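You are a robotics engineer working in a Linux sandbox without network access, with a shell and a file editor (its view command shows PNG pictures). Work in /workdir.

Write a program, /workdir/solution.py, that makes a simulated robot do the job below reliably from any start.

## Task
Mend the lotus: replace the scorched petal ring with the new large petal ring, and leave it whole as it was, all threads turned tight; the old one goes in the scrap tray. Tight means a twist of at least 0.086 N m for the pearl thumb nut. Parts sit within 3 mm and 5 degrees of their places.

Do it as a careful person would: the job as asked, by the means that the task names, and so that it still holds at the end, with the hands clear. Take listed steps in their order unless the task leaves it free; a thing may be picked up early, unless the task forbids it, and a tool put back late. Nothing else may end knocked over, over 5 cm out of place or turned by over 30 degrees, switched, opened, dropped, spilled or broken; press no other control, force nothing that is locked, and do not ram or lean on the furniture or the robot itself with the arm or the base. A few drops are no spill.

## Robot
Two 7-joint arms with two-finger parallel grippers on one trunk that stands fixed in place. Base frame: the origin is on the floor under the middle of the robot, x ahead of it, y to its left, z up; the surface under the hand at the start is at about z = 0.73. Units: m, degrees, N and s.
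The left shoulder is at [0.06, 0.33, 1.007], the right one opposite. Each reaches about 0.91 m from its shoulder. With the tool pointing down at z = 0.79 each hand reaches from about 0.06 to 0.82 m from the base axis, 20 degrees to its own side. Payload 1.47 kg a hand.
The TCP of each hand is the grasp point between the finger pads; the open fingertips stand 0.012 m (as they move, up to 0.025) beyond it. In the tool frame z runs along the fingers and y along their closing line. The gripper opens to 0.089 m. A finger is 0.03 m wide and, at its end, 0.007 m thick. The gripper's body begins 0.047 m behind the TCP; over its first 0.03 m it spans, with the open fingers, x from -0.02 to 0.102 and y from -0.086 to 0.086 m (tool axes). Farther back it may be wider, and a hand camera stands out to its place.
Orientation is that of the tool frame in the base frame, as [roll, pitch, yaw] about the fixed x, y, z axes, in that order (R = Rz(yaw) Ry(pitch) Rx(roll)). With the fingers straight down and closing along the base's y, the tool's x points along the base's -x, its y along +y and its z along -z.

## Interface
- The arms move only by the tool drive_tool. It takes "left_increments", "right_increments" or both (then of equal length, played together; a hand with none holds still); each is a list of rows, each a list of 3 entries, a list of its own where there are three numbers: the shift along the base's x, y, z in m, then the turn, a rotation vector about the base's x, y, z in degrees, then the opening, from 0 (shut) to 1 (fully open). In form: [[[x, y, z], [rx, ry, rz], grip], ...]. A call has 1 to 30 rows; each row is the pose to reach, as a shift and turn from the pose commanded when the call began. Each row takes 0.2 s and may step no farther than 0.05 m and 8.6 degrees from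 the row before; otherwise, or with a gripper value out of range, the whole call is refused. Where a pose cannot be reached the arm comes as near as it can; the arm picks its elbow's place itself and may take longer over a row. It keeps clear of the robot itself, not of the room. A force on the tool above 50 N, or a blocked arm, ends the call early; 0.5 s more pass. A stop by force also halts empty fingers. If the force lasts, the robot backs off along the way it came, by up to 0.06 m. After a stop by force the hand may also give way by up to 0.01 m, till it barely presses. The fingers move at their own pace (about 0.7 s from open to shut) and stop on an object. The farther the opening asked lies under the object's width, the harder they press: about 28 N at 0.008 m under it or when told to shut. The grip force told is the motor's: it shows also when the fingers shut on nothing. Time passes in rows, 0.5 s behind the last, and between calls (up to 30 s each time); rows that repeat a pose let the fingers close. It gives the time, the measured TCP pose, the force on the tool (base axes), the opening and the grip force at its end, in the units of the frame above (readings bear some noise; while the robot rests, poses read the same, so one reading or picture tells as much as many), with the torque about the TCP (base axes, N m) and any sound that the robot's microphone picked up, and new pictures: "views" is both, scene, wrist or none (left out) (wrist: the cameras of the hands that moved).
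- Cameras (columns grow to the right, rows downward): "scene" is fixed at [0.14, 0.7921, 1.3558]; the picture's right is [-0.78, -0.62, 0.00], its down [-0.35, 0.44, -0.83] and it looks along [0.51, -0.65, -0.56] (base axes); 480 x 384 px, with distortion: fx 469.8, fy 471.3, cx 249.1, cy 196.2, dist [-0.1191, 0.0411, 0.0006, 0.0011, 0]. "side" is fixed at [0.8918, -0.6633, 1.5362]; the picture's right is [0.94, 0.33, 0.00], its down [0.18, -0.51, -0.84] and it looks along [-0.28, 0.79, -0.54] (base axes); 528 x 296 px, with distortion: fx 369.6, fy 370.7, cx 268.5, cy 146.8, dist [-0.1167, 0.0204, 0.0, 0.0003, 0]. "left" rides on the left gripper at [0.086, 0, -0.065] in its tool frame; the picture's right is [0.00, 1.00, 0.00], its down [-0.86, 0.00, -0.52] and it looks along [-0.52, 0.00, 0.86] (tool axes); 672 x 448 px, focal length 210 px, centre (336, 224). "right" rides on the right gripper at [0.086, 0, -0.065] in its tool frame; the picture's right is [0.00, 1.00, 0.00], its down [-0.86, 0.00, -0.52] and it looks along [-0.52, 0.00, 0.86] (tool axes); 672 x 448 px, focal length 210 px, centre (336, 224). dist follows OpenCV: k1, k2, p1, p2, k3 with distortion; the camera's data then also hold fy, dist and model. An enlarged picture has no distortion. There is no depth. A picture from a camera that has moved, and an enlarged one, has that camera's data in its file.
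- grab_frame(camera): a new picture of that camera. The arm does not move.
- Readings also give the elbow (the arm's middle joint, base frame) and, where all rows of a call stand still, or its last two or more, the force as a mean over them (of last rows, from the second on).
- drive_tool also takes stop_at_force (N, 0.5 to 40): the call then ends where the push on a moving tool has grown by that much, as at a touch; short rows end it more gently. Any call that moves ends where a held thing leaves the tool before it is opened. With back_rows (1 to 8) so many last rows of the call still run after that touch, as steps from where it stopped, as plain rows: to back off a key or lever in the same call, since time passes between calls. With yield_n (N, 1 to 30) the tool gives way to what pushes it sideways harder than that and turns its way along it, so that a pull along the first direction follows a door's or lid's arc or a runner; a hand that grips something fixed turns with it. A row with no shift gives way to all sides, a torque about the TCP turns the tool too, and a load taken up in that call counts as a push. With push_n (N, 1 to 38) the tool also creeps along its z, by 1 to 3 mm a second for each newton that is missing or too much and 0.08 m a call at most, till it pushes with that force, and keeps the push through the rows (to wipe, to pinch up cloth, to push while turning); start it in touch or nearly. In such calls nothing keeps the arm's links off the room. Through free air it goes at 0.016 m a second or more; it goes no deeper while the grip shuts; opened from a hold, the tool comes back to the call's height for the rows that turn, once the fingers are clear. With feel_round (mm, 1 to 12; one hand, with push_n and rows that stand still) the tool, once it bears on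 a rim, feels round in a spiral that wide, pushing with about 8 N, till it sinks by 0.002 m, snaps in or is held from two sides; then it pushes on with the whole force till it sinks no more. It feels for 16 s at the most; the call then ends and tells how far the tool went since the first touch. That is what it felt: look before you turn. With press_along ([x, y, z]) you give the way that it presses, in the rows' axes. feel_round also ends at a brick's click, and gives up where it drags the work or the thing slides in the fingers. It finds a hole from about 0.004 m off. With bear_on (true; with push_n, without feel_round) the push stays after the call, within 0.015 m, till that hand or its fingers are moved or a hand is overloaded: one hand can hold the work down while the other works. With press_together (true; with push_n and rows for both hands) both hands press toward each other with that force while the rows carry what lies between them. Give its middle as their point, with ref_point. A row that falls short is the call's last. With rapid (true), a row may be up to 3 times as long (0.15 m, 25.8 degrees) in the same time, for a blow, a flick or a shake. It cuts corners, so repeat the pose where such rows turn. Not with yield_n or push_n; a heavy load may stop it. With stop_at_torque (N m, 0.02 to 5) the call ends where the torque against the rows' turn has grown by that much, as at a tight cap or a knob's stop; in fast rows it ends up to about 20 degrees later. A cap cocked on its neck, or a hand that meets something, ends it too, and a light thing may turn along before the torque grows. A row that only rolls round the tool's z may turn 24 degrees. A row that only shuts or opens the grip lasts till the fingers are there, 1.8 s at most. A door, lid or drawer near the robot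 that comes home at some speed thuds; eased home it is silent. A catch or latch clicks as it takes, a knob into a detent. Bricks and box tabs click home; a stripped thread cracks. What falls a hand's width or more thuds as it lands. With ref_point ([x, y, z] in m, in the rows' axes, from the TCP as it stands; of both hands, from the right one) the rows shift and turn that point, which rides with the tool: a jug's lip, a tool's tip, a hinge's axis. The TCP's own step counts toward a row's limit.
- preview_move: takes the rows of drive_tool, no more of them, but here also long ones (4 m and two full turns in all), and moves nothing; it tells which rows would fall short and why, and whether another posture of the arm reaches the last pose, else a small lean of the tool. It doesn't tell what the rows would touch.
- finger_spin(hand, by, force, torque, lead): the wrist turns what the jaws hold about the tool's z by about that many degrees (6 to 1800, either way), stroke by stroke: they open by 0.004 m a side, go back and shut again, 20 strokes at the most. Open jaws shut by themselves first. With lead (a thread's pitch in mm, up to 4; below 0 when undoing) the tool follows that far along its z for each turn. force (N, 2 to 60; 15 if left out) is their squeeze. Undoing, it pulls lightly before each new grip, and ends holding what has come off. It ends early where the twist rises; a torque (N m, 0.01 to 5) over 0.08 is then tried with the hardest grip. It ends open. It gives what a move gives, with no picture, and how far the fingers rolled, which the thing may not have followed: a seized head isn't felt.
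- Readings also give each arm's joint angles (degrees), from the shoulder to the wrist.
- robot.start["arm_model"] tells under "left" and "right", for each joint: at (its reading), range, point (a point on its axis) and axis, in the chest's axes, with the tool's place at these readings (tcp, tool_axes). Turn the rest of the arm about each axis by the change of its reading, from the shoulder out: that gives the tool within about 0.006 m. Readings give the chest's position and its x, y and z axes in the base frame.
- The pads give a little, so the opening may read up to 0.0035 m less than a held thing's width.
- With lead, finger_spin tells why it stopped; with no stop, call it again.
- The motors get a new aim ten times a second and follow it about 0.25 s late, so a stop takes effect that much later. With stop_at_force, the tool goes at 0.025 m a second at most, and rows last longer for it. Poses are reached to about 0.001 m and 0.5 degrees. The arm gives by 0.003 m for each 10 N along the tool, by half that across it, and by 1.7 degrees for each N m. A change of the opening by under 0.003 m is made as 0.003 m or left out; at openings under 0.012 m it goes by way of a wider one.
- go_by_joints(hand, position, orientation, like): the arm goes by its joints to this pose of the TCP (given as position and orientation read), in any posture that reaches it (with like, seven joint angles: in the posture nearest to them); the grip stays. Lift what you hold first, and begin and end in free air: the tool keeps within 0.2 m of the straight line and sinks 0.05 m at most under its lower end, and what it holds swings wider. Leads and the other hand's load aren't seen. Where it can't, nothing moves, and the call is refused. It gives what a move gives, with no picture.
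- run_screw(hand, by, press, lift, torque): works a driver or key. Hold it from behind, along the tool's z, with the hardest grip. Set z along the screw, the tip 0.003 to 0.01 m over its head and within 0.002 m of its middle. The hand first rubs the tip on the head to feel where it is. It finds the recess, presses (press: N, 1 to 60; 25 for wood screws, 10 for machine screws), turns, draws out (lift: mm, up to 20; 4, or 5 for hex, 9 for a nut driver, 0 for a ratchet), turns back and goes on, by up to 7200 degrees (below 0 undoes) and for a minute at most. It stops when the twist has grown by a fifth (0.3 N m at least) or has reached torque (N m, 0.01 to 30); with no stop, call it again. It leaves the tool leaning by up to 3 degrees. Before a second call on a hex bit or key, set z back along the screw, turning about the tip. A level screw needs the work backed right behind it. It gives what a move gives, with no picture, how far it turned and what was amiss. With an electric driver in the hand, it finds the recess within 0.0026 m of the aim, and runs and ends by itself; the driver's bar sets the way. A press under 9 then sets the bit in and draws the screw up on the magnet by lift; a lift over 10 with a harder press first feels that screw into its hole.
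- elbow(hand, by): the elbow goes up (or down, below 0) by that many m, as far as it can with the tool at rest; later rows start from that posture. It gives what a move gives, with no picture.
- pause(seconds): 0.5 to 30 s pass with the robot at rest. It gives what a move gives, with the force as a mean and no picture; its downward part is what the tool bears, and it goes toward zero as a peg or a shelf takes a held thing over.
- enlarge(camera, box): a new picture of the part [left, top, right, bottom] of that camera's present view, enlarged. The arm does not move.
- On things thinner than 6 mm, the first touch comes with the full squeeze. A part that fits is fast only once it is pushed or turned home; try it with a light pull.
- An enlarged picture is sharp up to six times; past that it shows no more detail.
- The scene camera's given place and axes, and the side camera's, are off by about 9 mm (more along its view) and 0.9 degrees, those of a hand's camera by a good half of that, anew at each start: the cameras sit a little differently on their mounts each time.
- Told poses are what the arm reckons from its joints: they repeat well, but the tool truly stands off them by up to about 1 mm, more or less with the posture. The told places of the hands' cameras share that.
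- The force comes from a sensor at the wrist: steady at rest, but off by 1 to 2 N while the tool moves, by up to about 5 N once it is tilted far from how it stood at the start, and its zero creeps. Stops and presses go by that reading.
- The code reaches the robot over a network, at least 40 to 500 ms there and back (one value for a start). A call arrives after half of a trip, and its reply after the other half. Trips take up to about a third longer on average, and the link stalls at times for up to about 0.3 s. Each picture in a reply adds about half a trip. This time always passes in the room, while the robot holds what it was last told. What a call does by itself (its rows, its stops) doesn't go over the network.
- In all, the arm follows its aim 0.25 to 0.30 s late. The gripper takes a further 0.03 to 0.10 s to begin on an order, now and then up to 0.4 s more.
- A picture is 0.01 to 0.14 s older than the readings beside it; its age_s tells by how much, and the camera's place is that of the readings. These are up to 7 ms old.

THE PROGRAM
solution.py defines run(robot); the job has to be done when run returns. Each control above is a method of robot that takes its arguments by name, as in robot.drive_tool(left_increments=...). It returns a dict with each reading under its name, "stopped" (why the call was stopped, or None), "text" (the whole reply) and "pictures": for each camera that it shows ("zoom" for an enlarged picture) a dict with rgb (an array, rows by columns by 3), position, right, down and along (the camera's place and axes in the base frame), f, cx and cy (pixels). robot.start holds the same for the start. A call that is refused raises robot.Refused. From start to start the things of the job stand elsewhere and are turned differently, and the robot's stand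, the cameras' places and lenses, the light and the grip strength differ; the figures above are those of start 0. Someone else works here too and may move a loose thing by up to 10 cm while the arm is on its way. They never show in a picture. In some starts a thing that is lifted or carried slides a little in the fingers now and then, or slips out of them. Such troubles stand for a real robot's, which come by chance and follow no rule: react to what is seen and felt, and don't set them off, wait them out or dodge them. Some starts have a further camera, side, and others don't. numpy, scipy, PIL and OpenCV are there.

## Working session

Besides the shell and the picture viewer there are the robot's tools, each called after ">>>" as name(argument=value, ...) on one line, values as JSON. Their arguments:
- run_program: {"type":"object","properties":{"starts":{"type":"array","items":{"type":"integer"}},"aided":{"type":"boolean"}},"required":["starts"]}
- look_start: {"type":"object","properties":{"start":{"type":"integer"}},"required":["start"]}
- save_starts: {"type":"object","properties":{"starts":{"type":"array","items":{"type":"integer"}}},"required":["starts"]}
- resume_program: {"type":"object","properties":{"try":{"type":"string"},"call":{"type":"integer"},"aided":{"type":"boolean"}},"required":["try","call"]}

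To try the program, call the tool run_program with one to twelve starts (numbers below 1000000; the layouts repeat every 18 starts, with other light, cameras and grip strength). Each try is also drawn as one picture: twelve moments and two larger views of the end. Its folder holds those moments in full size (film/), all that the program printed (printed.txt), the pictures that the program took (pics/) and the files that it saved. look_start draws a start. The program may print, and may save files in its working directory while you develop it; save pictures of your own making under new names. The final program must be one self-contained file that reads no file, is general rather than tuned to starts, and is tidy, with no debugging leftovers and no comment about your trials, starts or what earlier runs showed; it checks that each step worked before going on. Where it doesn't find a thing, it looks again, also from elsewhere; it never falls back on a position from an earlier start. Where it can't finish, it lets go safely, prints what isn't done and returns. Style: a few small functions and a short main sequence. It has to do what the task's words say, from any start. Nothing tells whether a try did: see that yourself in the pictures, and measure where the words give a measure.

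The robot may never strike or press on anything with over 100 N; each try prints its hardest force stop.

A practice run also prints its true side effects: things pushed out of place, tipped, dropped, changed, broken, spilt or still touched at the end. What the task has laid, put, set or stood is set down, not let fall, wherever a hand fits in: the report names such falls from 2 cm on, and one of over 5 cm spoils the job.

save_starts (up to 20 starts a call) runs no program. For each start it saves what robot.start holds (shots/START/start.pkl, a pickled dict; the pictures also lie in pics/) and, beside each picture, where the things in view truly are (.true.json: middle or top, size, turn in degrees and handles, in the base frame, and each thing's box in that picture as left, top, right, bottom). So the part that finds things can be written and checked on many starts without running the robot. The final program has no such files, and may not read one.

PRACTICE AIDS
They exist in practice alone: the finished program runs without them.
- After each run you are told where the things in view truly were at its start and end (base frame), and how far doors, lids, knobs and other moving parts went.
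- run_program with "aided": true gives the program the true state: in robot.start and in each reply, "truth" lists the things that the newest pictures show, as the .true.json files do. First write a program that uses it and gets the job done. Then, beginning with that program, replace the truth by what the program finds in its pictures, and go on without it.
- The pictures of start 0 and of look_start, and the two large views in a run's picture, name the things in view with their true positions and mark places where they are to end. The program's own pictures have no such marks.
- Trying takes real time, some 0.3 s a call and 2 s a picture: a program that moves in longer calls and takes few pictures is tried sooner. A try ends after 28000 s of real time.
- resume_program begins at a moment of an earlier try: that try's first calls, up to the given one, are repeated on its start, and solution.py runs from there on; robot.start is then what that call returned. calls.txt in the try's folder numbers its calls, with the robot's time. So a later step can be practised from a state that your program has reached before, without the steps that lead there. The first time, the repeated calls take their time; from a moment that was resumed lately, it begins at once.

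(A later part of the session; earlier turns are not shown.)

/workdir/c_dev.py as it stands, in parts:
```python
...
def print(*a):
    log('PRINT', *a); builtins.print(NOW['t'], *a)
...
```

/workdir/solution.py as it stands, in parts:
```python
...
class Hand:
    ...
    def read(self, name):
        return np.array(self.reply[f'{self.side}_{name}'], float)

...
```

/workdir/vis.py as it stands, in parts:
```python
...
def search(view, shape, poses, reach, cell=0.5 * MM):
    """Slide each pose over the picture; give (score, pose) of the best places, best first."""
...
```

```bash
cd /workdir && sed -n 800,1342p solution.py
```

```text
def survey(bench, pose):
    """Bring the map up to date from a pose."""
    travel(bench, pose)
    view = bench.camera.wide()
    bench.table.update(view)
    return view


# ---------------------------------------------------------------- finding things

ON_STEM, ON_TABLE, LOOSE = [2, 2, 1, 1.5, 1.5, 5], [3, 3, 1.5, 2, 2, 5], [3, 3, 4, 5, 5, 5]
LOOK_ALIKES = {NUT: [POD], POD: [NUT], NEW: [OLD], OLD: [NEW, SILVER]}
UPPER_PARTS, SOLID_PARTS = (NUT, POD, CROWN, SMALL, SILVER), (NUT, POD)


def has_colour(bench, view, part, pose):
    shown = sample(colours(view.rgb), view.project(pose.place(part.shape.skin[None, ::20]))).mean((0, 1))
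    own, *others = (np.linalg.norm((shown - bench.table.colour - one.colour) / [0.15, 0.45, 1.2])
                    for one in [part] + LOOK_ALIKES.get(part, []))
    return own < min([2] + others)


def recognise(bench, thing, guesses, reach, spread):
    """Look closely for a thing near some poses; give its pose if its outline and colour are there."""
    view = bench.camera.close(guesses[0].place(MIDDLE), thing.radius + reach + 0.01)
    if thing is TRAY:
        rough = [pose for _, pose in slide(view, thing.shape, guesses, reach, 1.0, 0.3)[:3]]
        return next((pose for score, pose in slide(view, thing.shape, rough, 3 * MM, 1.0, 0.3) if score > 0.6), None)
    enough, (score, pose) = 0.2 if thing is OLD else 0.45, fit(view, thing.shape, guesses, reach, spread)
    if enough / 3 < score < enough:
        enough, (score, pose) = enough + 0.1, fit(view, thing.shape, leaning(pose), 0.004, LOOSE)
    return pose if score > enough and has_colour(bench, view, thing, pose) else None


def find(bench, thing):
    """Look for a thing on the table: where it was last, and then from several lookouts."""
    last = [bench.last[thing].place(MIDDLE) * LEVEL + UP * TABLE] if thing in bench.last else []
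    turns = standing(thing) + ([] if thing is TRAY else toppled(thing))
    for lookout in [vantage(bench, place) for place in last] + LOOKOUTS:
        view = survey(bench, lookout)
        for place in last + bench.table.likely(view, thing.colour, thing.radius, 0.01, *last):
            guesses = [resting(thing, place, turn) for turn in turns]
            if pose := recognise(bench, thing, guesses, 0.008 + thing.radius / 2, ON_TABLE):
                bench.last[thing] = kept_over(pose, thing.shape.skin, TABLE)
                return bench.last[thing]
    raise Unfinished(f'the {thing.name} is not to be seen')


def is_on_stem(bench, pose):
    return apart(pose.at, bench.stem) < 0.005 and pose.at[2] > TABLE + 0.04


def look_at_stem(bench, part):
    """The pose of a part if it is on the stem, whether seated or caught higher up."""
    bench.hand.grip(max(0.04, part.width + 0.012))
    heights = np.arange(NUT_FOOT + part.seat, STEM_TIP + MM, 0.003)
    for twisted, tried, spread in ((35, heights[:1], ON_STEM), (35, heights, LOOSE), (95, heights, LOOSE)):
        travel(bench, overhead(*bench.stem[:2], OVER_LOTUS, twisted))
        guesses = [Pose(bench.stem, turn).raised_to(height) for height in tried for turn in standing(part)]
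        pose = recognise(bench, part, guesses, 0.005, spread)
        if pose and is_on_stem(bench, pose):
            bench.last[part] = pose
            return pose


def whereabouts(bench, part):
    maybe_on_stem = apart(bench.last[part].at, bench.stem) < 0.05 or part in bench.hand.dropped
    return maybe_on_stem and look_at_stem(bench, part) or find(bench, part)


def inspect(bench, parts):
    """The poses of the lotus's parts from the top down, each as far as those above it leave it in sight."""
    bench.hand.grip(0.06)
    travel(bench, overhead(*bench.stem[:2], OVER_LOTUS))
    view, poses, cover = bench.camera.close(bench.stem - UP * 0.015, 0.042), {}, np.zeros((0, 3))
    for part in parts:
        foot = (poses[NUT].at if poses else bench.stem) * LEVEL + UP * (NUT_FOOT + part.seat)
        skin, normals = np.r_[part.shape.skin, cover - foot], np.r_[part.shape.normals, 0 * cover]
        score, poses[part] = fit(view, part.shape._replace(skin=skin, normals=normals),
                                 [Pose(foot, turn) for turn in standing(part)], 0.002 if poses else 0.012, ON_STEM)
        if score < 0.3:
            raise Mishap(f'the {part.name} is not to be seen on the lotus')
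        cover = np.r_[cover, poses[part].place(part.shape.skin)]
    return poses


def note_seats(bench):
    """Note how the parts sit; the large ring's petals belong between those of the next."""
    bench.seats = inspect(bench, UPPER_PARTS)
    bench.stem = np.mean([seat.at for seat in bench.seats.values()], 0) * LEVEL + UP * NUT_FOOT
    bench.last.update(bench.seats)
    staggered = about('z', bench.seats[SILVER].yaw + NEW.period / 2)
    bench.last[OLD] = bench.seats[NEW] = Pose(bench.stem + UP * NEW.seat, staggered)


def find_lotus(bench, top):
    """Find the lotus by its golden crown and its top part."""
    for lookout in LOOKOUTS:
        view = survey(bench, lookout)
        for place in bench.table.likely(view, GOLD, CROWN.radius, 0.095):
            if pose := recognise(bench, top, [Pose(place, UNTURNED).raised_to(NUT_FOOT)], 0.025, ON_STEM):
                bench.stem = pose.at
                note_seats(bench)
                return True
    raise Unfinished('the lotus is not to be seen')


# ---------------------------------------------------------------- taking

def grasps(part, pose, leans=range(-HIGH_LEAN, HIGH_LEAN + 1, 5)):
    """(penalty, pose) of the hand for the ways to take a part; a fallen one is best taken so as to be stood up."""
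    axis = pose.turn.apply(UP)
    if abs(axis[2]) > 0.8:
        yaws = pose.yaw + part.flat + np.arange(0, 360, part.period if part.period < 360 else 20)
    else:
        sides = [0, 180, -15, 15, 165, 195] + [90, 270] * (part in SOLID_PARTS)
        yaws = np.degrees(np.arctan2(axis[1], axis[0])) + sides
    height, off_centre = (part.bite + 0.006, 0) if axis[2] > 0.8 else (part.belt, min(0.008, part.radius - 0.01))
    for yaw, lean, aside in product(yaws, leans, [0] if part.flat else [0, -8, 8]):
        turn, pad = down(yaw, lean), [aside * MM or np.sign(lean) * off_centre, 0, finger_length(part.width) - 0.006]
        x, y, z = turn.inv().apply(axis)
        upright, by_its_ends = np.degrees(np.arctan2(-x, -z)), abs(y) > 0.7
        left_over = 50 if by_its_ends else abs(upright - np.clip(upright, LOW_LEAN, HIGH_LEAN))
        point = pose.place(MIDDLE if by_its_ends else UP * height)
        point[2] = max(point[2], TABLE + 0.007)
        yield abs(lean) + 4 * abs(aside) + 3 * left_over + 50 * abs(y), Pose(point - turn.apply(pad), turn)


def ease(hand, zero):
    """Give way to a push from the side."""
    for _ in range(4):
        side = (hand.force - zero) * LEVEL
        if np.linalg.norm(side) > 1.8:
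            hand.shift(side * 0.18 * MM)


def close_on(hand, part, pose, grasp):
    """Go down to a grasp with care and grip; give the force that the free hand read there."""
    hand.move(grasp.raised_to(hand.aim.at[2]))
    zero = hand.force
    if not hand.go(grasp, step=0.005, stop_at_force=4) or (hand.force - zero)[2] > 1.5:
        if hand.pose.at[2] > grasp.at[2] + 0.005:
            raise Mishap(f'the fingers met something on the way to the {part.name}')
        hand.move(hand.pose.shifted(UP * 1.3 * MM))
    zero = hand.force
    hand.grip(part.width - (0.005 if part in SOLID_PARTS else 0.003))
    if not hand.holds(part):
        raise Mishap(f'the fingers missed the {part.name}')
    hold = hand.pose.inv() * pose
    hand.load, hand.hold = part, hold.shifted(np.array([0, -hold.place(UP * part.belt)[1], 0]))
    return zero


def take_off(bench, part, pose):
    """Take a part off the stem."""
    hand = bench.hand
    _, grasp = min(grasps(part, pose.levelled(), [0]), key=lambda option: option[0] + awkwardness(option[1]))
    hand.grip(part.width + 0.012)
    zero = close_on(hand, part, pose, grasp)
    ease(hand, zero)
    if part is NUT:
        unscrew(bench, zero)
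    if not hand.shift(UP * (STEM_TIP + 0.003 - (hand.aim * hand.hold).at[2]), step=0.005, stop_at_force=10):
        hand.release()
        raise Mishap(f'the {part.name} sticks on the stem')


def pick_up(bench, part, pose):
    """Take a part from the table, after a last look from just above it, where a neighbour may hide it."""
    hand, opening = bench.hand, part.width + 0.014
    planned = roomiest(bench, grasps(part, pose), opening, part)
    hand.grip(opening)
    travel(bench, planned.shifted(UP * 0.03))
    guesses = [Pose(pose.at + UP * rise * MM, about('z', spin) * pose.turn)
               for rise in (0, 2, 4, 7) for spin in (0, -4, 4)]
    seen = recognise(bench, part, guesses, 0.008, ON_TABLE) or bench.misses > 1 and pose
    if not seen:
        raise Mishap(f'the {part.name} is no longer where it was')
    grasp = seen.levelled(MIDDLE) * pose.levelled(MIDDLE).inv() * planned
    grasp = kept_over(grasp, hand_points(opening), max(TABLE, seen.place(part.shape.skin)[:, 2].min()) - MM)
    if apart(within_reach(grasp).at, grasp.at) > 0.003:
        raise Mishap(f'the {part.name} lies out of reach')
    close_on(hand, part, seen, grasp)
    hand.move(hand.aim.shifted(UP * 0.028))


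def push_out(bench, part, pose):
    """Push a hemmed-in part into the open with the edge of the shut fingers."""
    hand, middle = bench.hand, pose.place(MIDDLE) * LEVEL + UP * (TABLE + 0.008)
    to_things, options = bench.table.to_things(part, pose), []
    for angle in range(0, 360, 10):
        path = middle + polar(np.linspace(0.01, 0.04, 4), angle, 0)
        room = min(0.04, bench.table.under(to_things, path[-1])) + min(0.03, clearance(bench, path, part).min())
        into_base = max(0, min(0.08, apart(middle, bench.stem)) - apart(path, bench.stem).min())
        penalty = 2 * (0.07 - room + 50 * into_base + max(0, apart(path[-1], SHOULDER) - 0.65)) / MM
        behind = middle - polar(part.radius + 0.02, angle, 0)
        options += [(penalty + abs(lean), pointing(behind, down(angle + side, lean), finger_length(0)))
                    for side in (0, 180) for lean in (-20, -10, 0, 10, 20)]
    start = roomiest(bench, options, 0, part)
    way = unit((middle - start.place(UP * finger_length(0))) * LEVEL) * 0.045
    hand.grip(0)
    travel(bench, start.shifted(UP * 0.025))
    if hand.go(start, step=0.005, stop_at_force=3) and hand.shift(way, step=0.004, stop_at_force=5):
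        bench.last[part] = pose.shifted(way)
    hand.move(hand.aim.shifted(UP * 0.03))


def take(bench, part, pose):
    """Take a part from where it is; one that was missed twice is first pushed into the open."""
    if is_on_stem(bench, pose):
        return take_off(bench, part, pose)
    survey(bench, vantage(bench, pose.at))
    bench.misses += 1
    if bench.misses % 3 == 0:
        push_out(bench, part, pose)
        raise Mishap(f'the {part.name} had to be pushed into the open')
    pick_up(bench, part, pose)
    bench.misses = 0


# ---------------------------------------------------------------- putting

def free_spots(bench):
    """Bare places near the lotus, on the robot's side of it, the best first."""
    table, cells = bench.table, bench.table.cells
    room = np.minimum(distance_to(table.kind != BARE), clearance(bench, cells, bench.hand.load))
    from_stem = apart(cells, bench.stem)
    faults = [10 * (0.07 - room), 10 * (0.135 - from_stem), 3 * (abs(apart(cells, SHOULDER) - 0.49) - 0.1),
              2 * (0.2 - table.to_tall), cells[..., 0] - bench.stem[0] + 0.06]
    return table.peaks(1 / (from_stem + np.maximum(0, faults).sum(0)), 0.04, 0)


def releases(hand, spots):
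    """(penalty, pose) of the hand for setting its part on one of some spots: upright, or else on its side."""
    lying = [resting(hand.load, NONE, down(0, lean) * hand.hold.turn) for lean in range(LOW_LEAN, HIGH_LEAN + 1, 5)]
    tilts = [(pose.tilt if pose.tilt < 32 else 50 + abs(pose.tilt - 88), pose * hand.hold.inv()) for pose in lying]
    tilts = [(tilt + (180 - pose.tilt) / 10, pose) for tilt, pose in tilts]
    for (tilt, pose), yaw in product(sorted(tilts, key=lambda option: option[0])[:7], range(0, 360, 15)):
        turned = Pose(NONE, about('z', yaw)) * pose
        yield from ((3 * tilt + 5 * rank, turned.shifted(spot)) for rank, spot in enumerate(spots))


def set_down(bench, spots, inside=None):
    """Set the held part down on the best of some spots, and let go once it rests there."""
    hand, part = bench.hand, bench.hand.load
    goal = roomiest(bench, releases(hand, spots), part.width + 0.012, part, twist(hand.aim), inside)
    travel(bench, goal.shifted(UP * 0.024))
    if hand.go(goal.shifted(-UP * 0.012), step=0.002, stop_at_force=2) or hand.pose.at[2] > goal.at[2] + 0.009:
        raise Mishap(f'the {part.name} did not come to rest where it should')
    hand.release()
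    hand.move(hand.aim.shifted(UP * 0.02))


def park(bench):
    set_down(bench, free_spots(bench))


def hover(bench):
    """The hand's pose that holds its part upright just over the stem's tip, turned as it belongs."""
    part = bench.hand.load
    feet = [Pose(bench.stem, about('z', bench.seats[part].yaw + spin)).raised_to(STEM_TIP + 0.007)
            for spin in np.arange(0, 360, 10 if part is NUT else part.period)]
    return min((foot * bench.hand.hold.inv() for foot in feet), key=awkwardness)


def is_askew(bench):
    """Whether the hand would have to lean too far to hold its part upright."""
    return 180 - hover(bench).tilt > (5 if bench.hand.load is NUT else 12)


def over_stem(bench):
    """Bring the held part over the stem, as the camera shows it in the fingers; give the force read in free air."""
    hand, part = bench.hand, bench.hand.load
    travel(bench, hover(bench).shifted(UP * 0.005))
    guesses = [(hand.pose * hand.hold).shifted(UP * rise * MM) for rise in (0, -2.5, 2.5, -5, 5, -7.5, 7.5)]
    seen = recognise(bench, part, guesses, 0.008, LOOSE)
    if seen:
        hand.hold = hand.pose.inv() * (seen if seen.tilt > 3 else seen.levelled())
    if not seen or is_askew(bench):
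        park(bench)
        raise Mishap(f'the {part.name} sat askew in the fingers')
    hand.move(hover(bench))
    return hand.force


def feel_down(hand, depth, zero):
    """Lower the held part over the stem's tip, giving way sideways, and searching round where it is blocked."""
    start = hand.aim.at
    search = (polar(1 + turn // 360, turn, 0) * MM for turn in range(0, 6000, 137))
    for _ in range(40):
        push, left = hand.force - zero, hand.aim.at[2] - start[2] + depth
        side, sideways = push * LEVEL, np.hypot(*push[:2])
        if push[2] > 2:
            hand.shift(UP * 2.5 * MM)
            hand.shift(unit(side) * 0.6 * MM if sideways > 0.7 else (start + next(search) - hand.aim.at) * LEVEL)
        elif left < 0.1 * MM and sideways < 1.5:
            return
        else:
            hand.shift(side * 0.18 * MM * (sideways > 0.8) - UP * np.clip(left, 0, 2 * MM) * (sideways < 2))
    raise Mishap(f'the {hand.load.name} does not go onto the stem')


def put_on(bench):
    """Slide the held part down the stem until it rests on what is below."""
    hand, part = bench.hand, bench.hand.load
    zero = over_stem(bench)
    seat = hand.aim.at[2] - (hand.aim * hand.hold).at[2] + NUT_FOOT + part.seat
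    hand.shift(-UP * 0.004)
    feel_down(hand, 0.014, zero)
    if hand.go(hand.aim.raised_to(seat + 0.003), step=0.004, trust=0, stop_at_force=4):
        hand.go(hand.aim.raised_to(seat - 0.004), step=0.001, trust=0, stop_at_force=2)
    hand.release()
    hand.move(hand.aim.raised_to(OVER_LOTUS))


# ---------------------------------------------------------------- the nut

PITCH = 0.0008
WOUND, UNWOUND = 25, 325        # the wrist's twist at the ends of a stroke
TIGHT = 0.16                    # N m, well over the 0.086 that the task asks


def stroke(hand, to, axis, lead=PITCH, **options):
    """Roll the hand about an upright axis to some twist, following a thread."""
    swing, arm = to - twist(hand.aim), hand.aim.at - axis
    rows = [(about('z', angle).apply(arm) - arm + UP * lead * angle / 360, UP * angle, hand.opening)
            for angle in np.linspace(0, swing, int(abs(swing) / 23) + 2)[1:]]
    return hand.play(rows, **options)


def regrip(bench, to):
    """Take the nut anew, with the wrist wound back to some twist and the fingertips clear of the pod."""
    hand = bench.hand
    hand.load = None
    hand.grip(NUT.width + 0.009)
    height = max(hand.aim.at[2], NUT_FOOT + NUT.bite + finger_length(NUT.width))
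    hand.shift(bench.stem * LEVEL + UP * height - hand.aim.at)
    stroke(hand, to, bench.stem, lead=0)
    hand.grip(NUT.width - 0.009)
    if not hand.holds(NUT):
        raise Mishap(f'the fingers missed the {NUT.name}')
    hand.load, hand.hold = NUT, hand.hold.shifted(-hand.hold.at * LEVEL)


def is_threaded(hand, zero):
    """Pull lightly on the held nut, and tell whether the thread holds it."""
    ease(hand, zero)
    start = hand.aim
    for _ in range(4):
        hand.shift(UP * 1.5 * MM)
        if (hand.force - zero)[2] < -3.5:
            hand.go(start, trust=0)
            return True
    return False


def unscrew(bench, zero):
    hand, bench.tight = bench.hand, False
    for count in range(1, 16):
        regrip(bench, WOUND)
        stroke(hand, UNWOUND, hand.aim.at)
        if not is_threaded(hand, zero):
            bench.strokes = bench.strokes or count
            return
    hand.release()
    raise Mishap(f'the {NUT.name} does not come off')


def start_thread(bench):
    """Rest the held nut on the stem, turn it back and then forward, and tell whether the thread has taken it."""
    hand = bench.hand
    zero = over_stem(bench)
    hand.shift(-UP * 0.004)
    for _ in range(14):
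        push = hand.force - zero
        if push[2] < 2:
            hand.shift(push * LEVEL * 0.15 * MM * (np.hypot(*push[:2]) > 0.8) - UP * MM)
    for to, lead in ((UNWOUND, 0), (WOUND, PITCH)):
        stroke(hand, to, (hand.aim * hand.hold).at, lead)
    return is_threaded(hand, zero)


def tighten(bench):
    """Turn the nut on by up to two turns, and tell whether its twist has risen to tight."""
    hand = bench.hand
    regrip(bench, UNWOUND)
    hand.load = None
    hand.adopt(hand.robot.finger_spin(hand=hand.side, by=720, force=20, lead=PITCH / MM, torque=TIGHT))
    return 'rose to the torque' in str(hand.reply['stopped'])


def screw_on(bench):
    hand = bench.hand
    if not any(start_thread(bench) for _ in range(3)):
        raise Mishap(f'the {NUT.name} does not take to the thread')
    for _ in range(bench.strokes - 3):
        regrip(bench, UNWOUND)
        if not stroke(hand, WOUND, hand.aim.at, stop_at_torque=0.06):
            break
    bench.tight = any(tighten(bench) for _ in range(5))
    hand.grip(NUT.width + 0.014)
    hand.move(hand.aim.raised_to(OVER_LOTUS))


# ---------------------------------------------------------------- the job

REBUILT = (NEW, SILVER, SMALL, CROWN, POD, NUT)


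def is_seated(bench, part, pose, slack=1.0):
    seat = bench.seats[part]
    turned = 0 if part is NUT else wrapped(pose.yaw - seat.yaw, part.period)
    off = max(abs(pose.at[2] - seat.at[2]) / 0.002, pose.tilt / 3, abs(turned) / 2.5)
    return is_on_stem(bench, pose) and off < slack and (bench.tight or part is not NUT)


def clear(bench, part):
    """A step toward having a part stand on the table, away from the lotus; True once it does."""
    pose = whereabouts(bench, part)
    around = bench.table.under(bench.table.kind, pose.at + polar(part.radius + 0.02, range(0, 360, 20), 0))
    if pose.tilt < 15 and apart(pose.at, bench.stem) > 0.1 and np.mean(around > TAKEN) > 0.7:
        return True
    take(bench, part, pose)
    park(bench)


def scrap(bench, part):
    """A step toward having a part laid in the scrap tray; True once it is, or has fallen in beyond the fingers."""
    tray, pose = find(bench, TRAY), whereabouts(bench, part)
    inside = off_middle(tray, pose.at) < 0.025 and pose.place(MIDDLE)[2] < TABLE + 0.022
    if inside and (part not in bench.hand.dropped or bench.misses > 1):
        return True
    take(bench, part, pose)
    if pose.tilt > 35:
        return park(bench)
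    set_down(bench, [tray.at + UP * 0.004], inside=TRAY)


def mount(bench, part):
    """A step toward having a part seated on the lotus; True once it is."""
    pose = whereabouts(bench, part)
    if is_seated(bench, part, pose):
        return True
    try:
        take(bench, part, pose)
        (park if is_askew(bench) else screw_on if part is NUT else put_on)(bench)
    except Slipped as mishap:
        print(f'{mishap}; it may have moved the part below')
        recover(bench, part)
        insist(clear, bench, part)
        if part is not REBUILT[0]:
            insist(mount, bench, REBUILT[REBUILT.index(part) - 1])


def recover(bench, part):
    """After a mishap: start afresh from above, with nothing in the hand."""
    hand = bench.hand
    if not hand.load:
        hand.grip(max(hand.opening, part.width + 0.012))
    go_home(hand)
    if hand.load:
        bench.table.update(bench.camera.wide())
        park(bench)


def insist(step, bench, thing, tries=16):
    """Repeat a step until it finds its goal reached."""
    trouble, bench.misses = None, 0
    for _ in range(tries):
        try:
            if trouble:
                recover(bench, thing)
            trouble = None
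            if step(bench, thing):
                return
        except (Mishap, bench.hand.robot.Refused) as mishap:
            trouble = mishap
            bench.failures.append(bench.hand.aim)
            print(f'{mishap}; trying again')
    raise Unfinished(trouble or f'the {thing.name} does not stay where it is put')


def get_ready(bench, robot):
    """Move the idle hand aside, and bring the working one over the table with its camera calibrated."""
    idle = Hand(robot, 'right')
    way = np.array([0.38, -0.32, 1.1]) - idle.aim.at
    idle.play([(way * share, UP * -45 * share, OPEN) for share in np.linspace(0, 1, 21)[1:]])
    go_home(bench.hand)
    for lookout in LOOKOUTS:
        travel(bench, lookout)
        if bench.camera.calibrate():
            return
    raise Unfinished('the camera does not show the fingers clearly')


def take_apart(bench, parts):
    for part in parts:
        insist(clear, bench, part)


def put_together(bench, parts):
    for part in parts:
        insist(mount, bench, part)


def check_lotus(bench, lowest):
    """Look the lotus over down to some part, and put on anew what has shifted; True once nothing has."""
    poses = inspect(bench, UPPER_PARTS + (lowest,))
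    wrong = [k for k, (part, pose) in enumerate(poses.items()) if not is_seated(bench, part, pose, 1.5)]
    parts = list(poses)[:max(wrong, default=-1) + 1]
    take_apart(bench, parts)
    put_together(bench, parts[::-1])
    return not parts


def withdraw(bench):
    """Leave nothing in the hand, and the hand clear of all things."""
    try:
        if bench.hand.load:
            park(bench)
        go_home(bench.hand)
    except (Unfinished, Mishap, bench.hand.robot.Refused) as trouble:
        print(f'The hand could not be cleared: {trouble}.')


def run(robot):
    bench = Bench(robot)
    try:
        get_ready(bench, robot)
        insist(find_lotus, bench, NUT)
        insist(find, bench, NEW)
        insist(find, bench, TRAY)
        take_apart(bench, UPPER_PARTS)
        insist(scrap, bench, OLD)
        put_together(bench, REBUILT)
        insist(check_lotus, bench, NEW, tries=3)
        insist(scrap, bench, OLD)
        print('The lotus is mended, and the scorched ring lies in the scrap tray.')
    except (Unfinished, Mishap, robot.Refused) as trouble:
        print(f'The job is not done: {trouble}.')
    withdraw(bench)
```

```bash
cd /workdir && python - <<'E'
import ast,re,collections
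src=open('solution.py').read()
t=ast.parse(src)
names=set()
for n in ast.walk(t):
    if isinstance(n,(ast.FunctionDef,ast.ClassDef)): names.add(n.name)
    if isinstance(n,ast.Name) and isinstance(n.ctx,ast.Store): names.add(n.id)
    if isinstance(n,(ast.Import,ast.ImportFrom)):
        for a in n.names: names.add(a.asname or a.name)
print([n for n in names if len(re.findall(r'\b'+re.escape(n)+r'\b',src))<2])
print([l for l in src.splitlines() if re.search(r'open\(|pickle|truth|imwrite|import os|import sys',l)])
E
cp solution.py final_v2.py; md5sum solution.py
```

```text
['__mul__', 'run']
[]
a6496cf2af070ba05837ce65e1d41781  solution.py
```

>>> run_program(starts=[72,73,74,75,76,77,78,79,80,81,82,83])

```text
start 72: the program ran to its end; ended at 728 s after 419 calls; force stops 0; side effects: none; picture: runs/040_start72/film.png
truly, at the start (base frame, m): large petal ring middle [0.645, 0.502, 0.739], turned -42.0 degrees; silver petal ring middle [0.598, 0.18, 0.804], turned -67.0 degrees; small petal ring middle [0.598, 0.18, 0.813], turned -90.0 degrees; gilt stamen crown middle [0.598, 0.18, 0.822], turned -67.0 degrees; jade seed pod middle [0.598, 0.18, 0.831], turned -90.0 degrees; pearl thumb nut middle [0.598, 0.18, 0.851], turned -90.0 degrees; scorched petal ring middle [0.598, 0.18, 0.795], turned -90.0 degrees; scrap dish top [0.71, 0.109, 0.734], turned -99.0 degrees; long roller middle [0.575, -0.141, 0.761], turned -180.0 degrees; short roller middle [0.647, -0.13, 0.761], turned -180.0 degrees; roller rest middle [0.61, -0.14, 0.746], turned -90.0 degrees; scrap tray middle [0.71, 0.109, 0.742], turned -99.0 degrees; bronze bearing middle [0.733, -0.07, 0.739], turned -90.0 degrees; white nylon saddle middle [0.733, -0.14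, 0.749], turned -90.0 degrees
truly, at the end (base frame, m): large petal ring middle [0.598, 0.18, 0.795], turned -90.0 degrees; silver petal ring middle [0.598, 0.18, 0.804], turned -113.0 degrees; small petal ring middle [0.598, 0.18, 0.813], turned -45.0 degrees; gilt stamen crown middle [0.598, 0.18, 0.822], turned -53.0 degrees; jade seed pod middle [0.599, 0.18, 0.831], turned -90.0 degrees; pearl thumb nut middle [0.598, 0.18, 0.851], turned 150.0 degrees; scorched petal ring middle [0.712, 0.108, 0.743], turned -82.0 degrees; scrap dish top [0.71, 0.109, 0.734], turned -99.0 degrees; scrap tray middle [0.71, 0.109, 0.742], turned -99.0 degrees; long roller middle [0.575, -0.141, 0.761], turned -180.0 degrees
the silver petal ring is no longer where it was; trying again
The lotus is mended, and the scorched ring lies in the scrap tray.

start 73: the program ran to its end; ended at 753 s after 438 calls; force stops 0; side effects: none; picture: runs/040_start73/film.png
truly, at the start (base frame, m): large petal ring middle [0.592, 0.103, 0.739], turned -9.0 degrees; silver petal ring middle [0.698, 0.08, 0.804], turned -67.0 degrees; small petal ring middle [0.698, 0.08, 0.813], turned -90.0 degrees; gilt stamen crown middle [0.698, 0.08, 0.822], turned -67.0 degrees; jade seed pod middle [0.698, 0.08, 0.831], turned -90.0 degrees; pearl thumb nut middle [0.698, 0.08, 0.851], turned -90.0 degrees; scorched petal ring middle [0.698, 0.08, 0.795], turned -90.0 degrees; scrap dish top [0.665, -0.042, 0.734], turned -79.0 degrees; long roller middle [0.675, -0.241, 0.761], turned -180.0 degrees; scrap tray middle [0.665, -0.042, 0.742], turned -79.0 degrees; roller rest middle [0.71, -0.24, 0.746], turned -90.0 degrees; short roller middle [0.747, -0.23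, 0.761], turned -180.0 degrees
truly, at the end (base frame, m): large petal ring middle [0.698, 0.079, 0.795], turned 0.0 degrees; silver petal ring middle [0.698, 0.08, 0.804], turned -22.0 degrees; small petal ring middle [0.698, 0.08, 0.813], turned -90.0 degrees; gilt stamen crown middle [0.698, 0.08, 0.822], turned -83.0 degrees; jade seed pod middle [0.698, 0.08, 0.831], turned -91.0 degrees; pearl thumb nut middle [0.698, 0.08, 0.851], turned 118.0 degrees; scorched petal ring middle [0.663, -0.041, 0.743], turned -53.0 degrees; scrap dish top [0.665, -0.042, 0.734], turned -79.0 degrees; scrap tray middle [0.665, -0.042, 0.742], turned -79.0 degrees
The lotus is mended, and the scorched ring lies in the scrap tray.

start 74: the program ran to its end; ended at 708 s after 429 calls; force stops 0; side effects: none; picture: runs/040_start74/film.png
truly, at the start (base frame, m): large petal ring middle [0.766, 0.169, 0.741], turned -164.0 degrees; silver petal ring middle [0.648, 0.08, 0.804], turned -67.0 degrees; small petal ring middle [0.648, 0.08, 0.813], turned -90.0 degrees; gilt stamen crown middle [0.648, 0.08, 0.822], turned -67.0 degrees; jade seed pod middle [0.648, 0.08, 0.831], turned -90.0 degrees; pearl thumb nut middle [0.648, 0.08, 0.851], turned -90.0 degrees; scorched petal ring middle [0.648, 0.08, 0.795], turned -90.0 degrees; scrap dish top [0.577, -0.038, 0.734], turned -69.0 degrees; scrap tray middle [0.577, -0.038, 0.742], turned -69.0 degrees; long roller middle [0.625, -0.241, 0.761], turned -180.0 degrees
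truly, at the end (base frame, m): large petal ring middle [0.648, 0.08, 0.795], turned 90.0 degrees; silver petal ring middle [0.648, 0.08, 0.804], turned -68.0 degrees; small petal ring middle [0.648, 0.08, 0.813], turned -45.0 degrees; gilt stamen crown middle [0.648, 0.08, 0.822], turned -68.0 degrees; jade seed pod middle [0.648, 0.08, 0.831], turned -88.0 degrees; pearl thumb nut middle [0.648, 0.08, 0.851], turned 146.0 degrees; scorched petal ring middle [0.577, -0.038, 0.743], turned -53.0 degrees; scrap dish top [0.577, -0.038, 0.734], turned -69.0 degrees; scrap tray middle [0.577, -0.038, 0.742], turned -69.0 degrees; long roller middle [0.625, -0.241, 0.761], turned -180.0 degrees
The lotus is mended, and the scorched ring lies in the scrap tray.

start 75: the program ran to its end; ended at 743 s after 410 calls; force stops 0; side effects: none; picture: runs/040_start75/film.png
truly, at the start (base frame, m): large petal ring middle [0.68, 0.299, 0.741], turned -130.0 degrees; silver petal ring middle [0.648, 0.13, 0.804], turned -67.0 degrees; small petal ring middle [0.648, 0.13, 0.813], turned -90.0 degrees; gilt stamen crown middle [0.648, 0.13, 0.822], turned -67.0 degrees; jade seed pod middle [0.648, 0.13, 0.831], turned -90.0 degrees; pearl thumb nut middle [0.648, 0.13, 0.851], turned -90.0 degrees; scorched petal ring middle [0.648, 0.13, 0.795], turned -90.0 degrees; scrap dish top [0.767, 0.104, 0.734], turned 148.0 degrees; long roller middle [0.625, -0.191, 0.761], turned -180.0 degrees
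truly, at the end (base frame, m): large petal ring middle [0.648, 0.13, 0.795], turned -135.0 degrees; silver petal ring middle [0.648, 0.13, 0.804], turned -113.0 degrees; small petal ring middle [0.648, 0.13, 0.813], turned -90.0 degrees; gilt stamen crown middle [0.648, 0.129, 0.822], turned -53.0 degrees; jade seed pod middle [0.648, 0.13, 0.831], turned -90.0 degrees; pearl thumb nut middle [0.648, 0.13, 0.851], turned 137.0 degrees; scorched petal ring middle [0.767, 0.105, 0.743], turned -97.0 degrees; scrap dish top [0.767, 0.104, 0.734], turned 148.0 degrees; scrap tray middle [0.767, 0.104, 0.742], turned 148.0 degrees; long roller middle [0.625, -0.191, 0.761], turned -180.0 degrees
The lotus is mended, and the scorched ring lies in the scrap tray.

start 76: the program ran to its end; ended at 882 s after 429 calls; force stops 0; side effects: none; picture: runs/040_start76/film.png
truly, at the start (base frame, m): large petal ring middle [0.588, 0.265, 0.741], turned -158.0 degrees; silver petal ring middle [0.598, 0.08, 0.804], turned -67.0 degrees; small petal ring middle [0.598, 0.08, 0.813], turned -90.0 degrees; gilt stamen crown middle [0.598, 0.08, 0.822], turned -67.0 degrees; jade seed pod middle [0.598, 0.08, 0.831], turned -90.0 degrees; pearl thumb nut middle [0.598, 0.08, 0.851], turned -90.0 degrees; scorched petal ring middle [0.598, 0.08, 0.795], turned -90.0 degrees; scrap dish top [0.699, 0.036, 0.734], turned 174.0 degrees; index card middle [0.21, 0.62, 0.926], turned 0.0 degrees; long roller middle [0.575, -0.241, 0.761], turned -180.0 degrees
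truly, at the end (base frame, m): large petal ring middle [0.598, 0.08, 0.795], turned 180.0 degrees; silver petal ring middle [0.598, 0.08, 0.804], turned -68.0 degrees; small petal ring middle [0.598, 0.08, 0.813], turned -45.0 degrees; gilt stamen crown middle [0.598, 0.08, 0.822], turned -68.0 degrees; jade seed pod middle [0.598, 0.08, 0.831], turned -90.0 degrees; pearl thumb nut middle [0.598, 0.08, 0.851], turned 145.0 degrees; scorched petal ring middle [0.698, 0.036, 0.743], turned 22.0 degrees; scrap dish top [0.699, 0.036, 0.734], turned 174.0 degrees; long roller middle [0.575, -0.241, 0.761], turned -180.0 degrees; scrap tray middle [0.699, 0.036, 0.742], turned 174.0 degrees; roller rest middle [0.61, -0.24, 0.746], turned -90.0 degrees; short roller middle [0.647, -0.23, 0.761], turned -180.0 degrees
The lotus is mended, and the scorched ring lies in the scrap tray.

start 77: the program ran to its end; ended at 823 s after 417 calls; force stops 0; side effects: none; picture: runs/040_start77/film.png
truly, at the start (base frame, m): large petal ring middle [0.622, 0.213, 0.741], turned -22.0 degrees; silver petal ring middle [0.648, 0.08, 0.804], turned -67.0 degrees; small petal ring middle [0.648, 0.08, 0.813], turned -90.0 degrees; gilt stamen crown middle [0.648, 0.08, 0.822], turned -67.0 degrees; jade seed pod middle [0.648, 0.08, 0.831], turned -90.0 degrees; pearl thumb nut middle [0.648, 0.08, 0.851], turned -90.0 degrees; scorched petal ring middle [0.648, 0.08, 0.795], turned -90.0 degrees; scrap dish top [0.694, -0.072, 0.734], turned -94.0 degrees; long roller middle [0.625, -0.241, 0.761], turned -180.0 degrees; scrap tray middle [0.694, -0.072, 0.742], turned -94.0 degrees; short roller middle [0.697, -0.23, 0.761], turned -180.0 degrees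; roller rest middle [0.66, -0.24, 0.746], turned -90.0 degrees
truly, at the end (base frame, m): large petal ring middle [0.648, 0.08, 0.795], turned -45.0 degrees; silver petal ring middle [0.648, 0.08, 0.804], turned -67.0 degrees; small petal ring middle [0.648, 0.08, 0.813], turned -90.0 degrees; gilt stamen crown middle [0.648, 0.08, 0.822], turned -22.0 degrees; jade seed pod middle [0.648, 0.08, 0.831], turned -90.0 degrees; pearl thumb nut middle [0.648, 0.08, 0.851], turned 157.0 degrees; scorched petal ring middle [0.693, -0.074, 0.743], turned 22.0 degrees; scrap dish top [0.694, -0.072, 0.734], turned -94.0 degrees; long roller middle [0.625, -0.241, 0.761], turned -180.0 degrees
The lotus is mended, and the scorched ring lies in the scrap tray.

start 78: the program ran to its end; ended at 865 s after 421 calls; force stops 0; side effects: none; picture: runs/040_start78/film.png
truly, at the start (base frame, m): large petal ring middle [0.579, 0.264, 0.741], turned -156.0 degrees; silver petal ring middle [0.598, 0.08, 0.804], turned -67.0 degrees; small petal ring middle [0.598, 0.08, 0.813], turned -90.0 degrees; gilt stamen crown middle [0.598, 0.08, 0.822], turned -67.0 degrees; jade seed pod middle [0.598, 0.08, 0.831], turned -90.0 degrees; pearl thumb nut middle [0.598, 0.08, 0.851], turned -90.0 degrees; scorched petal ring middle [0.598, 0.08, 0.795], turned -90.0 degrees; scrap dish top [0.696, 0.025, 0.734], turned -104.0 degrees; long roller middle [0.575, -0.241, 0.761], turned -180.0 degrees; short roller middle [0.647, -0.23, 0.761], turned -180.0 degrees; roller rest middle [0.61, -0.24, 0.746], turned -90.0 degrees; index card middle [0.21, 0.62, 0.926], turned 0.0 degrees
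truly, at the end (base frame, m): large petal ring middle [0.598, 0.08, 0.795], turned 180.0 degrees; silver petal ring middle [0.598, 0.08, 0.804], turned -68.0 degrees; small petal ring middle [0.598, 0.08, 0.813], turned -90.0 degrees; gilt stamen crown middle [0.598, 0.08, 0.822], turned -68.0 degrees; jade seed pod middle [0.598, 0.08, 0.831], turned -91.0 degrees; pearl thumb nut middle [0.598, 0.08, 0.851], turned 144.0 degrees; scorched petal ring middle [0.694, 0.024, 0.743], turned -82.0 degrees; scrap dish top [0.696, 0.025, 0.734], turned -104.0 degrees; long roller middle [0.575, -0.241, 0.761], turned -180.0 degrees; scrap tray middle [0.696, 0.025, 0.742], turned -104.0 degrees; roller rest middle [0.61, -0.24, 0.746], turned -90.0 degrees; short roller middle [0.647, -0.23, 0.761], turned -180.0 degrees
the seed pod is no longer where it was; trying again
The lotus is mended, and the scorched ring lies in the scrap tray.

start 79: the program ran to its end; ended at 873 s after 425 calls; force stops 0; side effects: none; picture: runs/040_start79/film.png
truly, at the start (base frame, m): large petal ring middle [0.524, 0.281, 0.741], turned 83.0 degrees; silver petal ring middle [0.548, 0.13, 0.804], turned -67.0 degrees; small petal ring middle [0.548, 0.13, 0.813], turned -90.0 degrees; gilt stamen crown middle [0.548, 0.13, 0.822], turned -67.0 degrees; jade seed pod middle [0.548, 0.13, 0.831], turned -90.0 degrees; pearl thumb nut middle [0.548, 0.13, 0.851], turned -90.0 degrees; scorched petal ring middle [0.548, 0.13, 0.795], turned -90.0 degrees; scrap dish top [0.495, -0.004, 0.734], turned -54.0 degrees; scrap tray middle [0.495, -0.004, 0.742], turned -54.0 degrees; long roller middle [0.525, -0.191, 0.761], turned -180.0 degrees; short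 roller middle [0.597, -0.18, 0.761], turned -180.0 degrees; roller rest middle [0.56, -0.19, 0.746], turned -90.0 degrees
truly, at the end (base frame, m): large petal ring middle [0.548, 0.13, 0.795], turned 90.0 degrees; silver petal ring middle [0.548, 0.13, 0.804], turned -68.0 degrees; small petal ring middle [0.548, 0.13, 0.813], turned -90.0 degrees; gilt stamen crown middle [0.548, 0.13, 0.822], turned -68.0 degrees; jade seed pod middle [0.548, 0.13, 0.831], turned -90.0 degrees; pearl thumb nut middle [0.548, 0.13, 0.851], turned 149.0 degrees; scorched petal ring middle [0.494, -0.005, 0.743], turned -128.0 degrees; scrap dish top [0.495, -0.004, 0.734], turned -54.0 degrees; long roller middle [0.525, -0.191, 0.761], turned -180.0 degrees; scrap tray middle [0.495, -0.004, 0.742], turned -54.0 degrees; roller rest middle [0.56, -0.19, 0.746], turned -90.0 degrees; short roller middle [0.597, -0.18, 0.761], turned -180.0 degrees; lotus leaflet middle [0.868, 0.191, 0.863], turned -91.0 degrees
The lotus is mended, and the scorched ring lies in the scrap tray.

start 80: the program ran to its end; ended at 757 s after 407 calls; force stops 0; side effects: none; picture: runs/040_start80/film.png
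truly, at the start (base frame, m): large petal ring middle [0.607, 0.254, 0.741], turned 22.0 degrees; silver petal ring middle [0.548, 0.08, 0.804], turned -67.0 degrees; small petal ring middle [0.548, 0.08, 0.813], turned -90.0 degrees; gilt stamen crown middle [0.548, 0.08, 0.822], turned -67.0 degrees; jade seed pod middle [0.548, 0.08, 0.831], turned -90.0 degrees; pearl thumb nut middle [0.548, 0.08, 0.851], turned -90.0 degrees; scorched petal ring middle [0.548, 0.08, 0.795], turned -90.0 degrees; scrap dish top [0.466, -0.036, 0.734], turned -95.0 degrees; scrap tray middle [0.466, -0.036, 0.742], turned -95.0 degrees; long roller middle [0.525, -0.241, 0.761], turned -180.0 degrees; index card middle [0.16, 0.62, 0.926], turned 0.0 degrees
truly, at the end (base frame, m): large petal ring middle [0.548, 0.08, 0.795], turned 0.0 degrees; silver petal ring middle [0.548, 0.08, 0.804], turned -68.0 degrees; small petal ring middle [0.548, 0.08, 0.813], turned -90.0 degrees; gilt stamen crown middle [0.548, 0.08, 0.822], turned -67.0 degrees; jade seed pod middle [0.548, 0.08, 0.831], turned -91.0 degrees; pearl thumb nut middle [0.548, 0.08, 0.851], turned 156.0 degrees; scorched petal ring middle [0.466, -0.035, 0.743], turned -67.0 degrees; scrap dish top [0.466, -0.036, 0.734], turned -95.0 degrees; long roller middle [0.525, -0.241, 0.761], turned -180.0 degrees; lotus leaflet middle [0.84, 0.167, 0.863], turned -88.0 degrees; short roller middle [0.597, -0.23, 0.761], turned -180.0 degrees; roller rest middle [0.56, -0.24, 0.746], turned -90.0 degrees; scrap tray middle [0.466, -0.036, 0.742], turned -95.0 degrees
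The lotus is mended, and the scorched ring lies in the scrap tray.

start 81: the program ran to its end; ended at 786 s after 413 calls; force stops 0; side effects: none; picture: runs/040_start81/film.png
truly, at the start (base frame, m): large petal ring middle [0.436, 0.133, 0.739], turned -58.0 degrees; silver petal ring middle [0.548, 0.13, 0.804], turned -67.0 degrees; small petal ring middle [0.548, 0.13, 0.813], turned -90.0 degrees; gilt stamen crown middle [0.548, 0.13, 0.822], turned -67.0 degrees; jade seed pod middle [0.548, 0.13, 0.831], turned -90.0 degrees; pearl thumb nut middle [0.548, 0.13, 0.851], turned -90.0 degrees; scorched petal ring middle [0.548, 0.13, 0.795], turned -90.0 degrees; scrap dish top [0.679, 0.116, 0.734], turned 113.0 degrees; long roller middle [0.525, -0.191, 0.761], turned -180.0 degrees; short roller middle [0.597, -0.18, 0.761], turned -180.0 degrees; roller rest middle [0.56, -0.19, 0.746], turned -90.0 degrees
truly, at the end (base frame, m): large petal ring middle [0.548, 0.13, 0.795], turned -45.0 degrees; silver petal ring middle [0.548, 0.13, 0.804], turned -68.0 degrees; small petal ring middle [0.548, 0.13, 0.813], turned -90.0 degrees; gilt stamen crown middle [0.548, 0.13, 0.822], turned -68.0 degrees; jade seed pod middle [0.548, 0.13, 0.831], turned -90.0 degrees; pearl thumb nut middle [0.548, 0.13, 0.851], turned 129.0 degrees; scorched petal ring middle [0.679, 0.116, 0.743], turned -52.0 degrees; scrap dish top [0.679, 0.116, 0.734], turned 113.0 degrees; scrap tray middle [0.679, 0.116, 0.742], turned 113.0 degrees; long roller middle [0.525, -0.191, 0.761], turned -180.0 degrees; roller rest middle [0.56, -0.19, 0.746], turned -90.0 degrees; short roller middle [0.597, -0.18, 0.761], turned -180.0 degrees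; lotus leaflet middle [0.875, 0.149, 0.863], turned -88.0 degrees
The lotus is mended, and the scorched ring lies in the scrap tray.

start 82: the program ran to its end; ended at 759 s after 438 calls; force stops 0; side effects: none; picture: runs/040_start82/film.png
truly, at the start (base frame, m): large petal ring middle [0.708, 0.135, 0.739], turned 0.0 degrees; silver petal ring middle [0.598, 0.08, 0.804], turned -67.0 degrees; small petal ring middle [0.598, 0.08, 0.813], turned -90.0 degrees; gilt stamen crown middle [0.598, 0.08, 0.822], turned -67.0 degrees; jade seed pod middle [0.598, 0.08, 0.831], turned -90.0 degrees; pearl thumb nut middle [0.598, 0.08, 0.851], turned -90.0 degrees; scorched petal ring middle [0.598, 0.08, 0.795], turned -90.0 degrees; scrap dish top [0.493, 0.01, 0.734], turned -87.0 degrees; long roller middle [0.575, -0.241, 0.761], turned -180.0 degrees; scrap tray middle [0.493, 0.01, 0.742], turned -87.0 degrees; short roller middle [0.647, -0.23, 0.761], turned -180.0 degrees; roller rest middle [0.61, -0.24, 0.746], turned -90.0 degrees; bronze bearing middle [0.733, -0.17, 0.739], turned -90.0 degrees; white nylon saddle middle [0.733, -0.24, 0.749], turned -90.0 degrees
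truly, at the end (base frame, m): large petal ring middle [0.598, 0.08, 0.795], turned -90.0 degrees; silver petal ring middle [0.598, 0.08, 0.804], turned -22.0 degrees; small petal ring middle [0.598, 0.08, 0.813], turned -90.0 degrees; gilt stamen crown middle [0.598, 0.08, 0.822], turned -68.0 degrees; jade seed pod middle [0.598, 0.08, 0.831], turned -90.0 degrees; pearl thumb nut middle [0.598, 0.08, 0.851], turned 75.0 degrees; scorched petal ring middle [0.494, 0.01, 0.743], turned -67.0 degrees; scrap dish top [0.493, 0.01, 0.734], turned -87.0 degrees; scrap tray middle [0.493, 0.01, 0.742], turned -87.0 degrees; long roller middle [0.575, -0.241, 0.761], turned -180.0 degrees; roller rest middle [0.61, -0.24, 0.746], turned -90.0 degrees; short roller middle [0.647, -0.23, 0.761], turned -180.0 degrees
the silver petal ring slipped out of the fingers; trying again
The lotus is mended, and the scorched ring lies in the scrap tray.

start 83: the program ran to its end; ended at 789 s after 458 calls; force stops 0; side effects: none; picture: runs/040_start83/film.png
truly, at the start (base frame, m): large petal ring middle [0.777, 0.113, 0.739], turned 151.0 degrees; silver petal ring middle [0.648, 0.13, 0.804], turned -67.0 degrees; small petal ring middle [0.648, 0.13, 0.813], turned -90.0 degrees; gilt stamen crown middle [0.648, 0.13, 0.822], turned -67.0 degrees; jade seed pod middle [0.648, 0.13, 0.831], turned -90.0 degrees; pearl thumb nut middle [0.648, 0.13, 0.851], turned -90.0 degrees; scorched petal ring middle [0.648, 0.13, 0.795], turned -90.0 degrees; scrap dish top [0.542, 0.032, 0.734], turned -106.0 degrees; scrap tray middle [0.542, 0.032, 0.742], turned -106.0 degrees
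truly, at the end (base frame, m): large petal ring middle [0.648, 0.13, 0.795], turned -135.0 degrees; silver petal ring middle [0.648, 0.13, 0.804], turned -67.0 degrees; small petal ring middle [0.648, 0.13, 0.813], turned -90.0 degrees; gilt stamen crown middle [0.648, 0.13, 0.822], turned -53.0 degrees; jade seed pod middle [0.648, 0.13, 0.831], turned -91.0 degrees; pearl thumb nut middle [0.648, 0.13, 0.851], turned 115.0 degrees; scorched petal ring middle [0.541, 0.033, 0.743], turned -83.0 degrees; scrap dish top [0.542, 0.032, 0.734], turned -106.0 degrees; scrap tray middle [0.542, 0.032, 0.742], turned -106.0 degrees; long roller middle [0.625, -0.191, 0.761], turned -180.0 degrees
the new petal ring is no longer where it was; trying again
The lotus is mended, and the scorched ring lies in the scrap tray.
```

View /workdir/runs/040_start82/film.png

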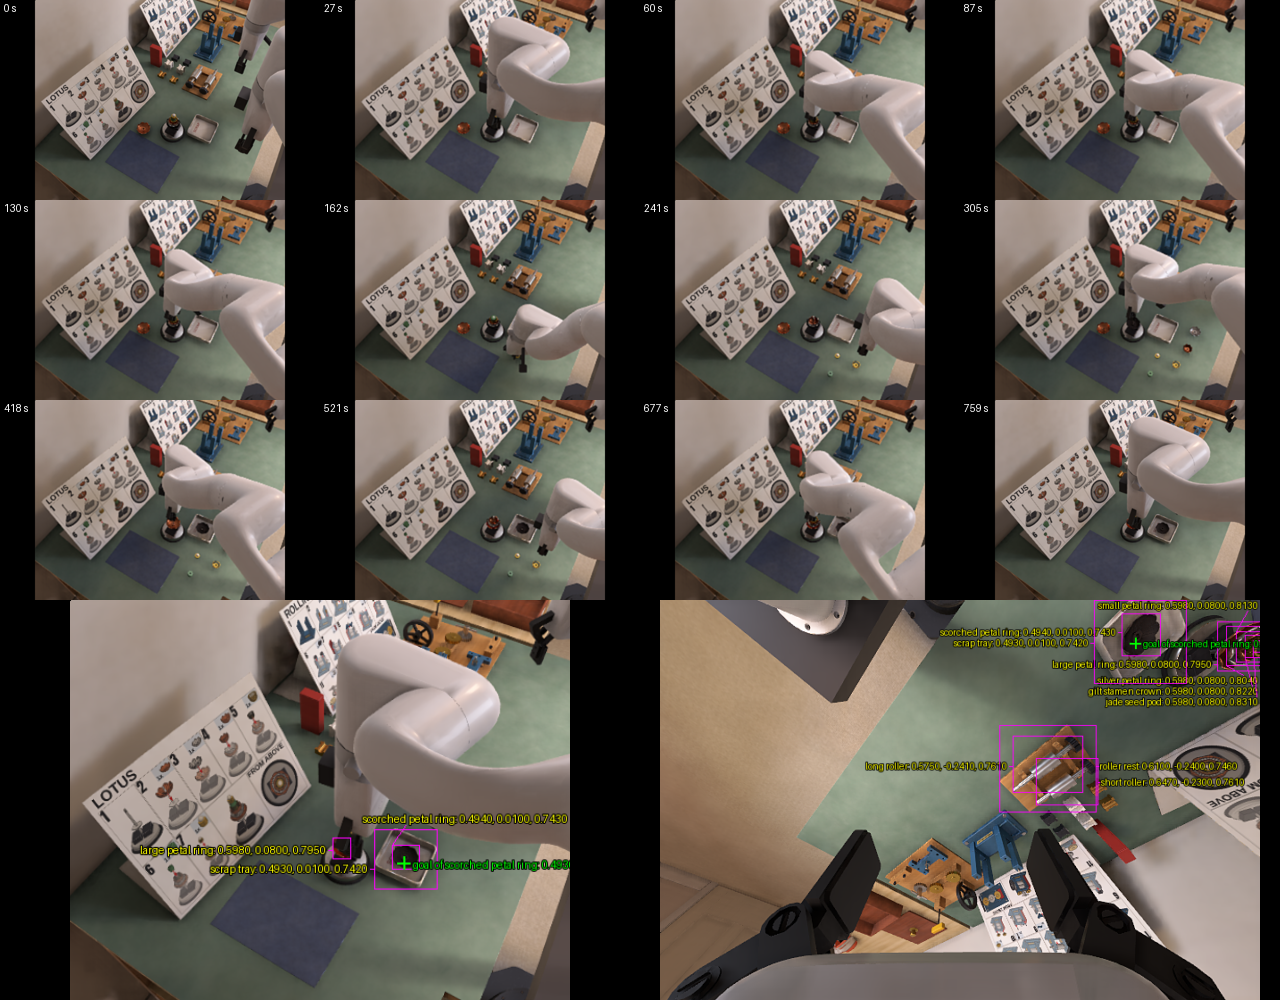

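```bash
cd /workdir; md5sum solution.py final_v2.py; ls runs/040_start82; for s in $(seq 72 83); do echo "== $s: $(grep -c . runs/040_start$s/calls.txt) calls; spins: $(grep -c finger_spin runs/040_start$s/calls.txt)"; grep finger_spin runs/040_start$s/calls.txt | tail -1 | cut -c1-260; done; cat runs/040_start82/printed.txt
```

```text
a6496cf2af070ba05837ce65e1d41781  solution.py
a6496cf2af070ba05837ce65e1d41781  final_v2.py
calls.txt
film
film.png
pics
printed.txt
solution.py
== 72: 419 calls; spins: 1
402 693.7 s finger_spin
== 73: 438 calls; spins: 2
421 717.8 s finger_spin
== 74: 429 calls; spins: 1
412 678.3 s finger_spin
== 75: 410 calls; spins: 1
393 709.0 s finger_spin
== 76: 429 calls; spins: 1
412 841.8 s finger_spin
== 77: 417 calls; spins: 1
400 784.0 s finger_spin
== 78: 421 calls; spins: 1
404 825.6 s finger_spin
== 79: 425 calls; spins: 1
408 833.2 s finger_spin
== 80: 407 calls; spins: 3
391 726.3 s finger_spin
== 81: 413 calls; spins: 1
396 750.3 s finger_spin
== 82: 438 calls; spins: 1
422 729.5 s finger_spin
== 83: 458 calls; spins: 1
441 758.4 s finger_spin
the silver petal ring slipped out of the fingers; trying again
The lotus is mended, and the scorched ring lies in the scrap tray.
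```

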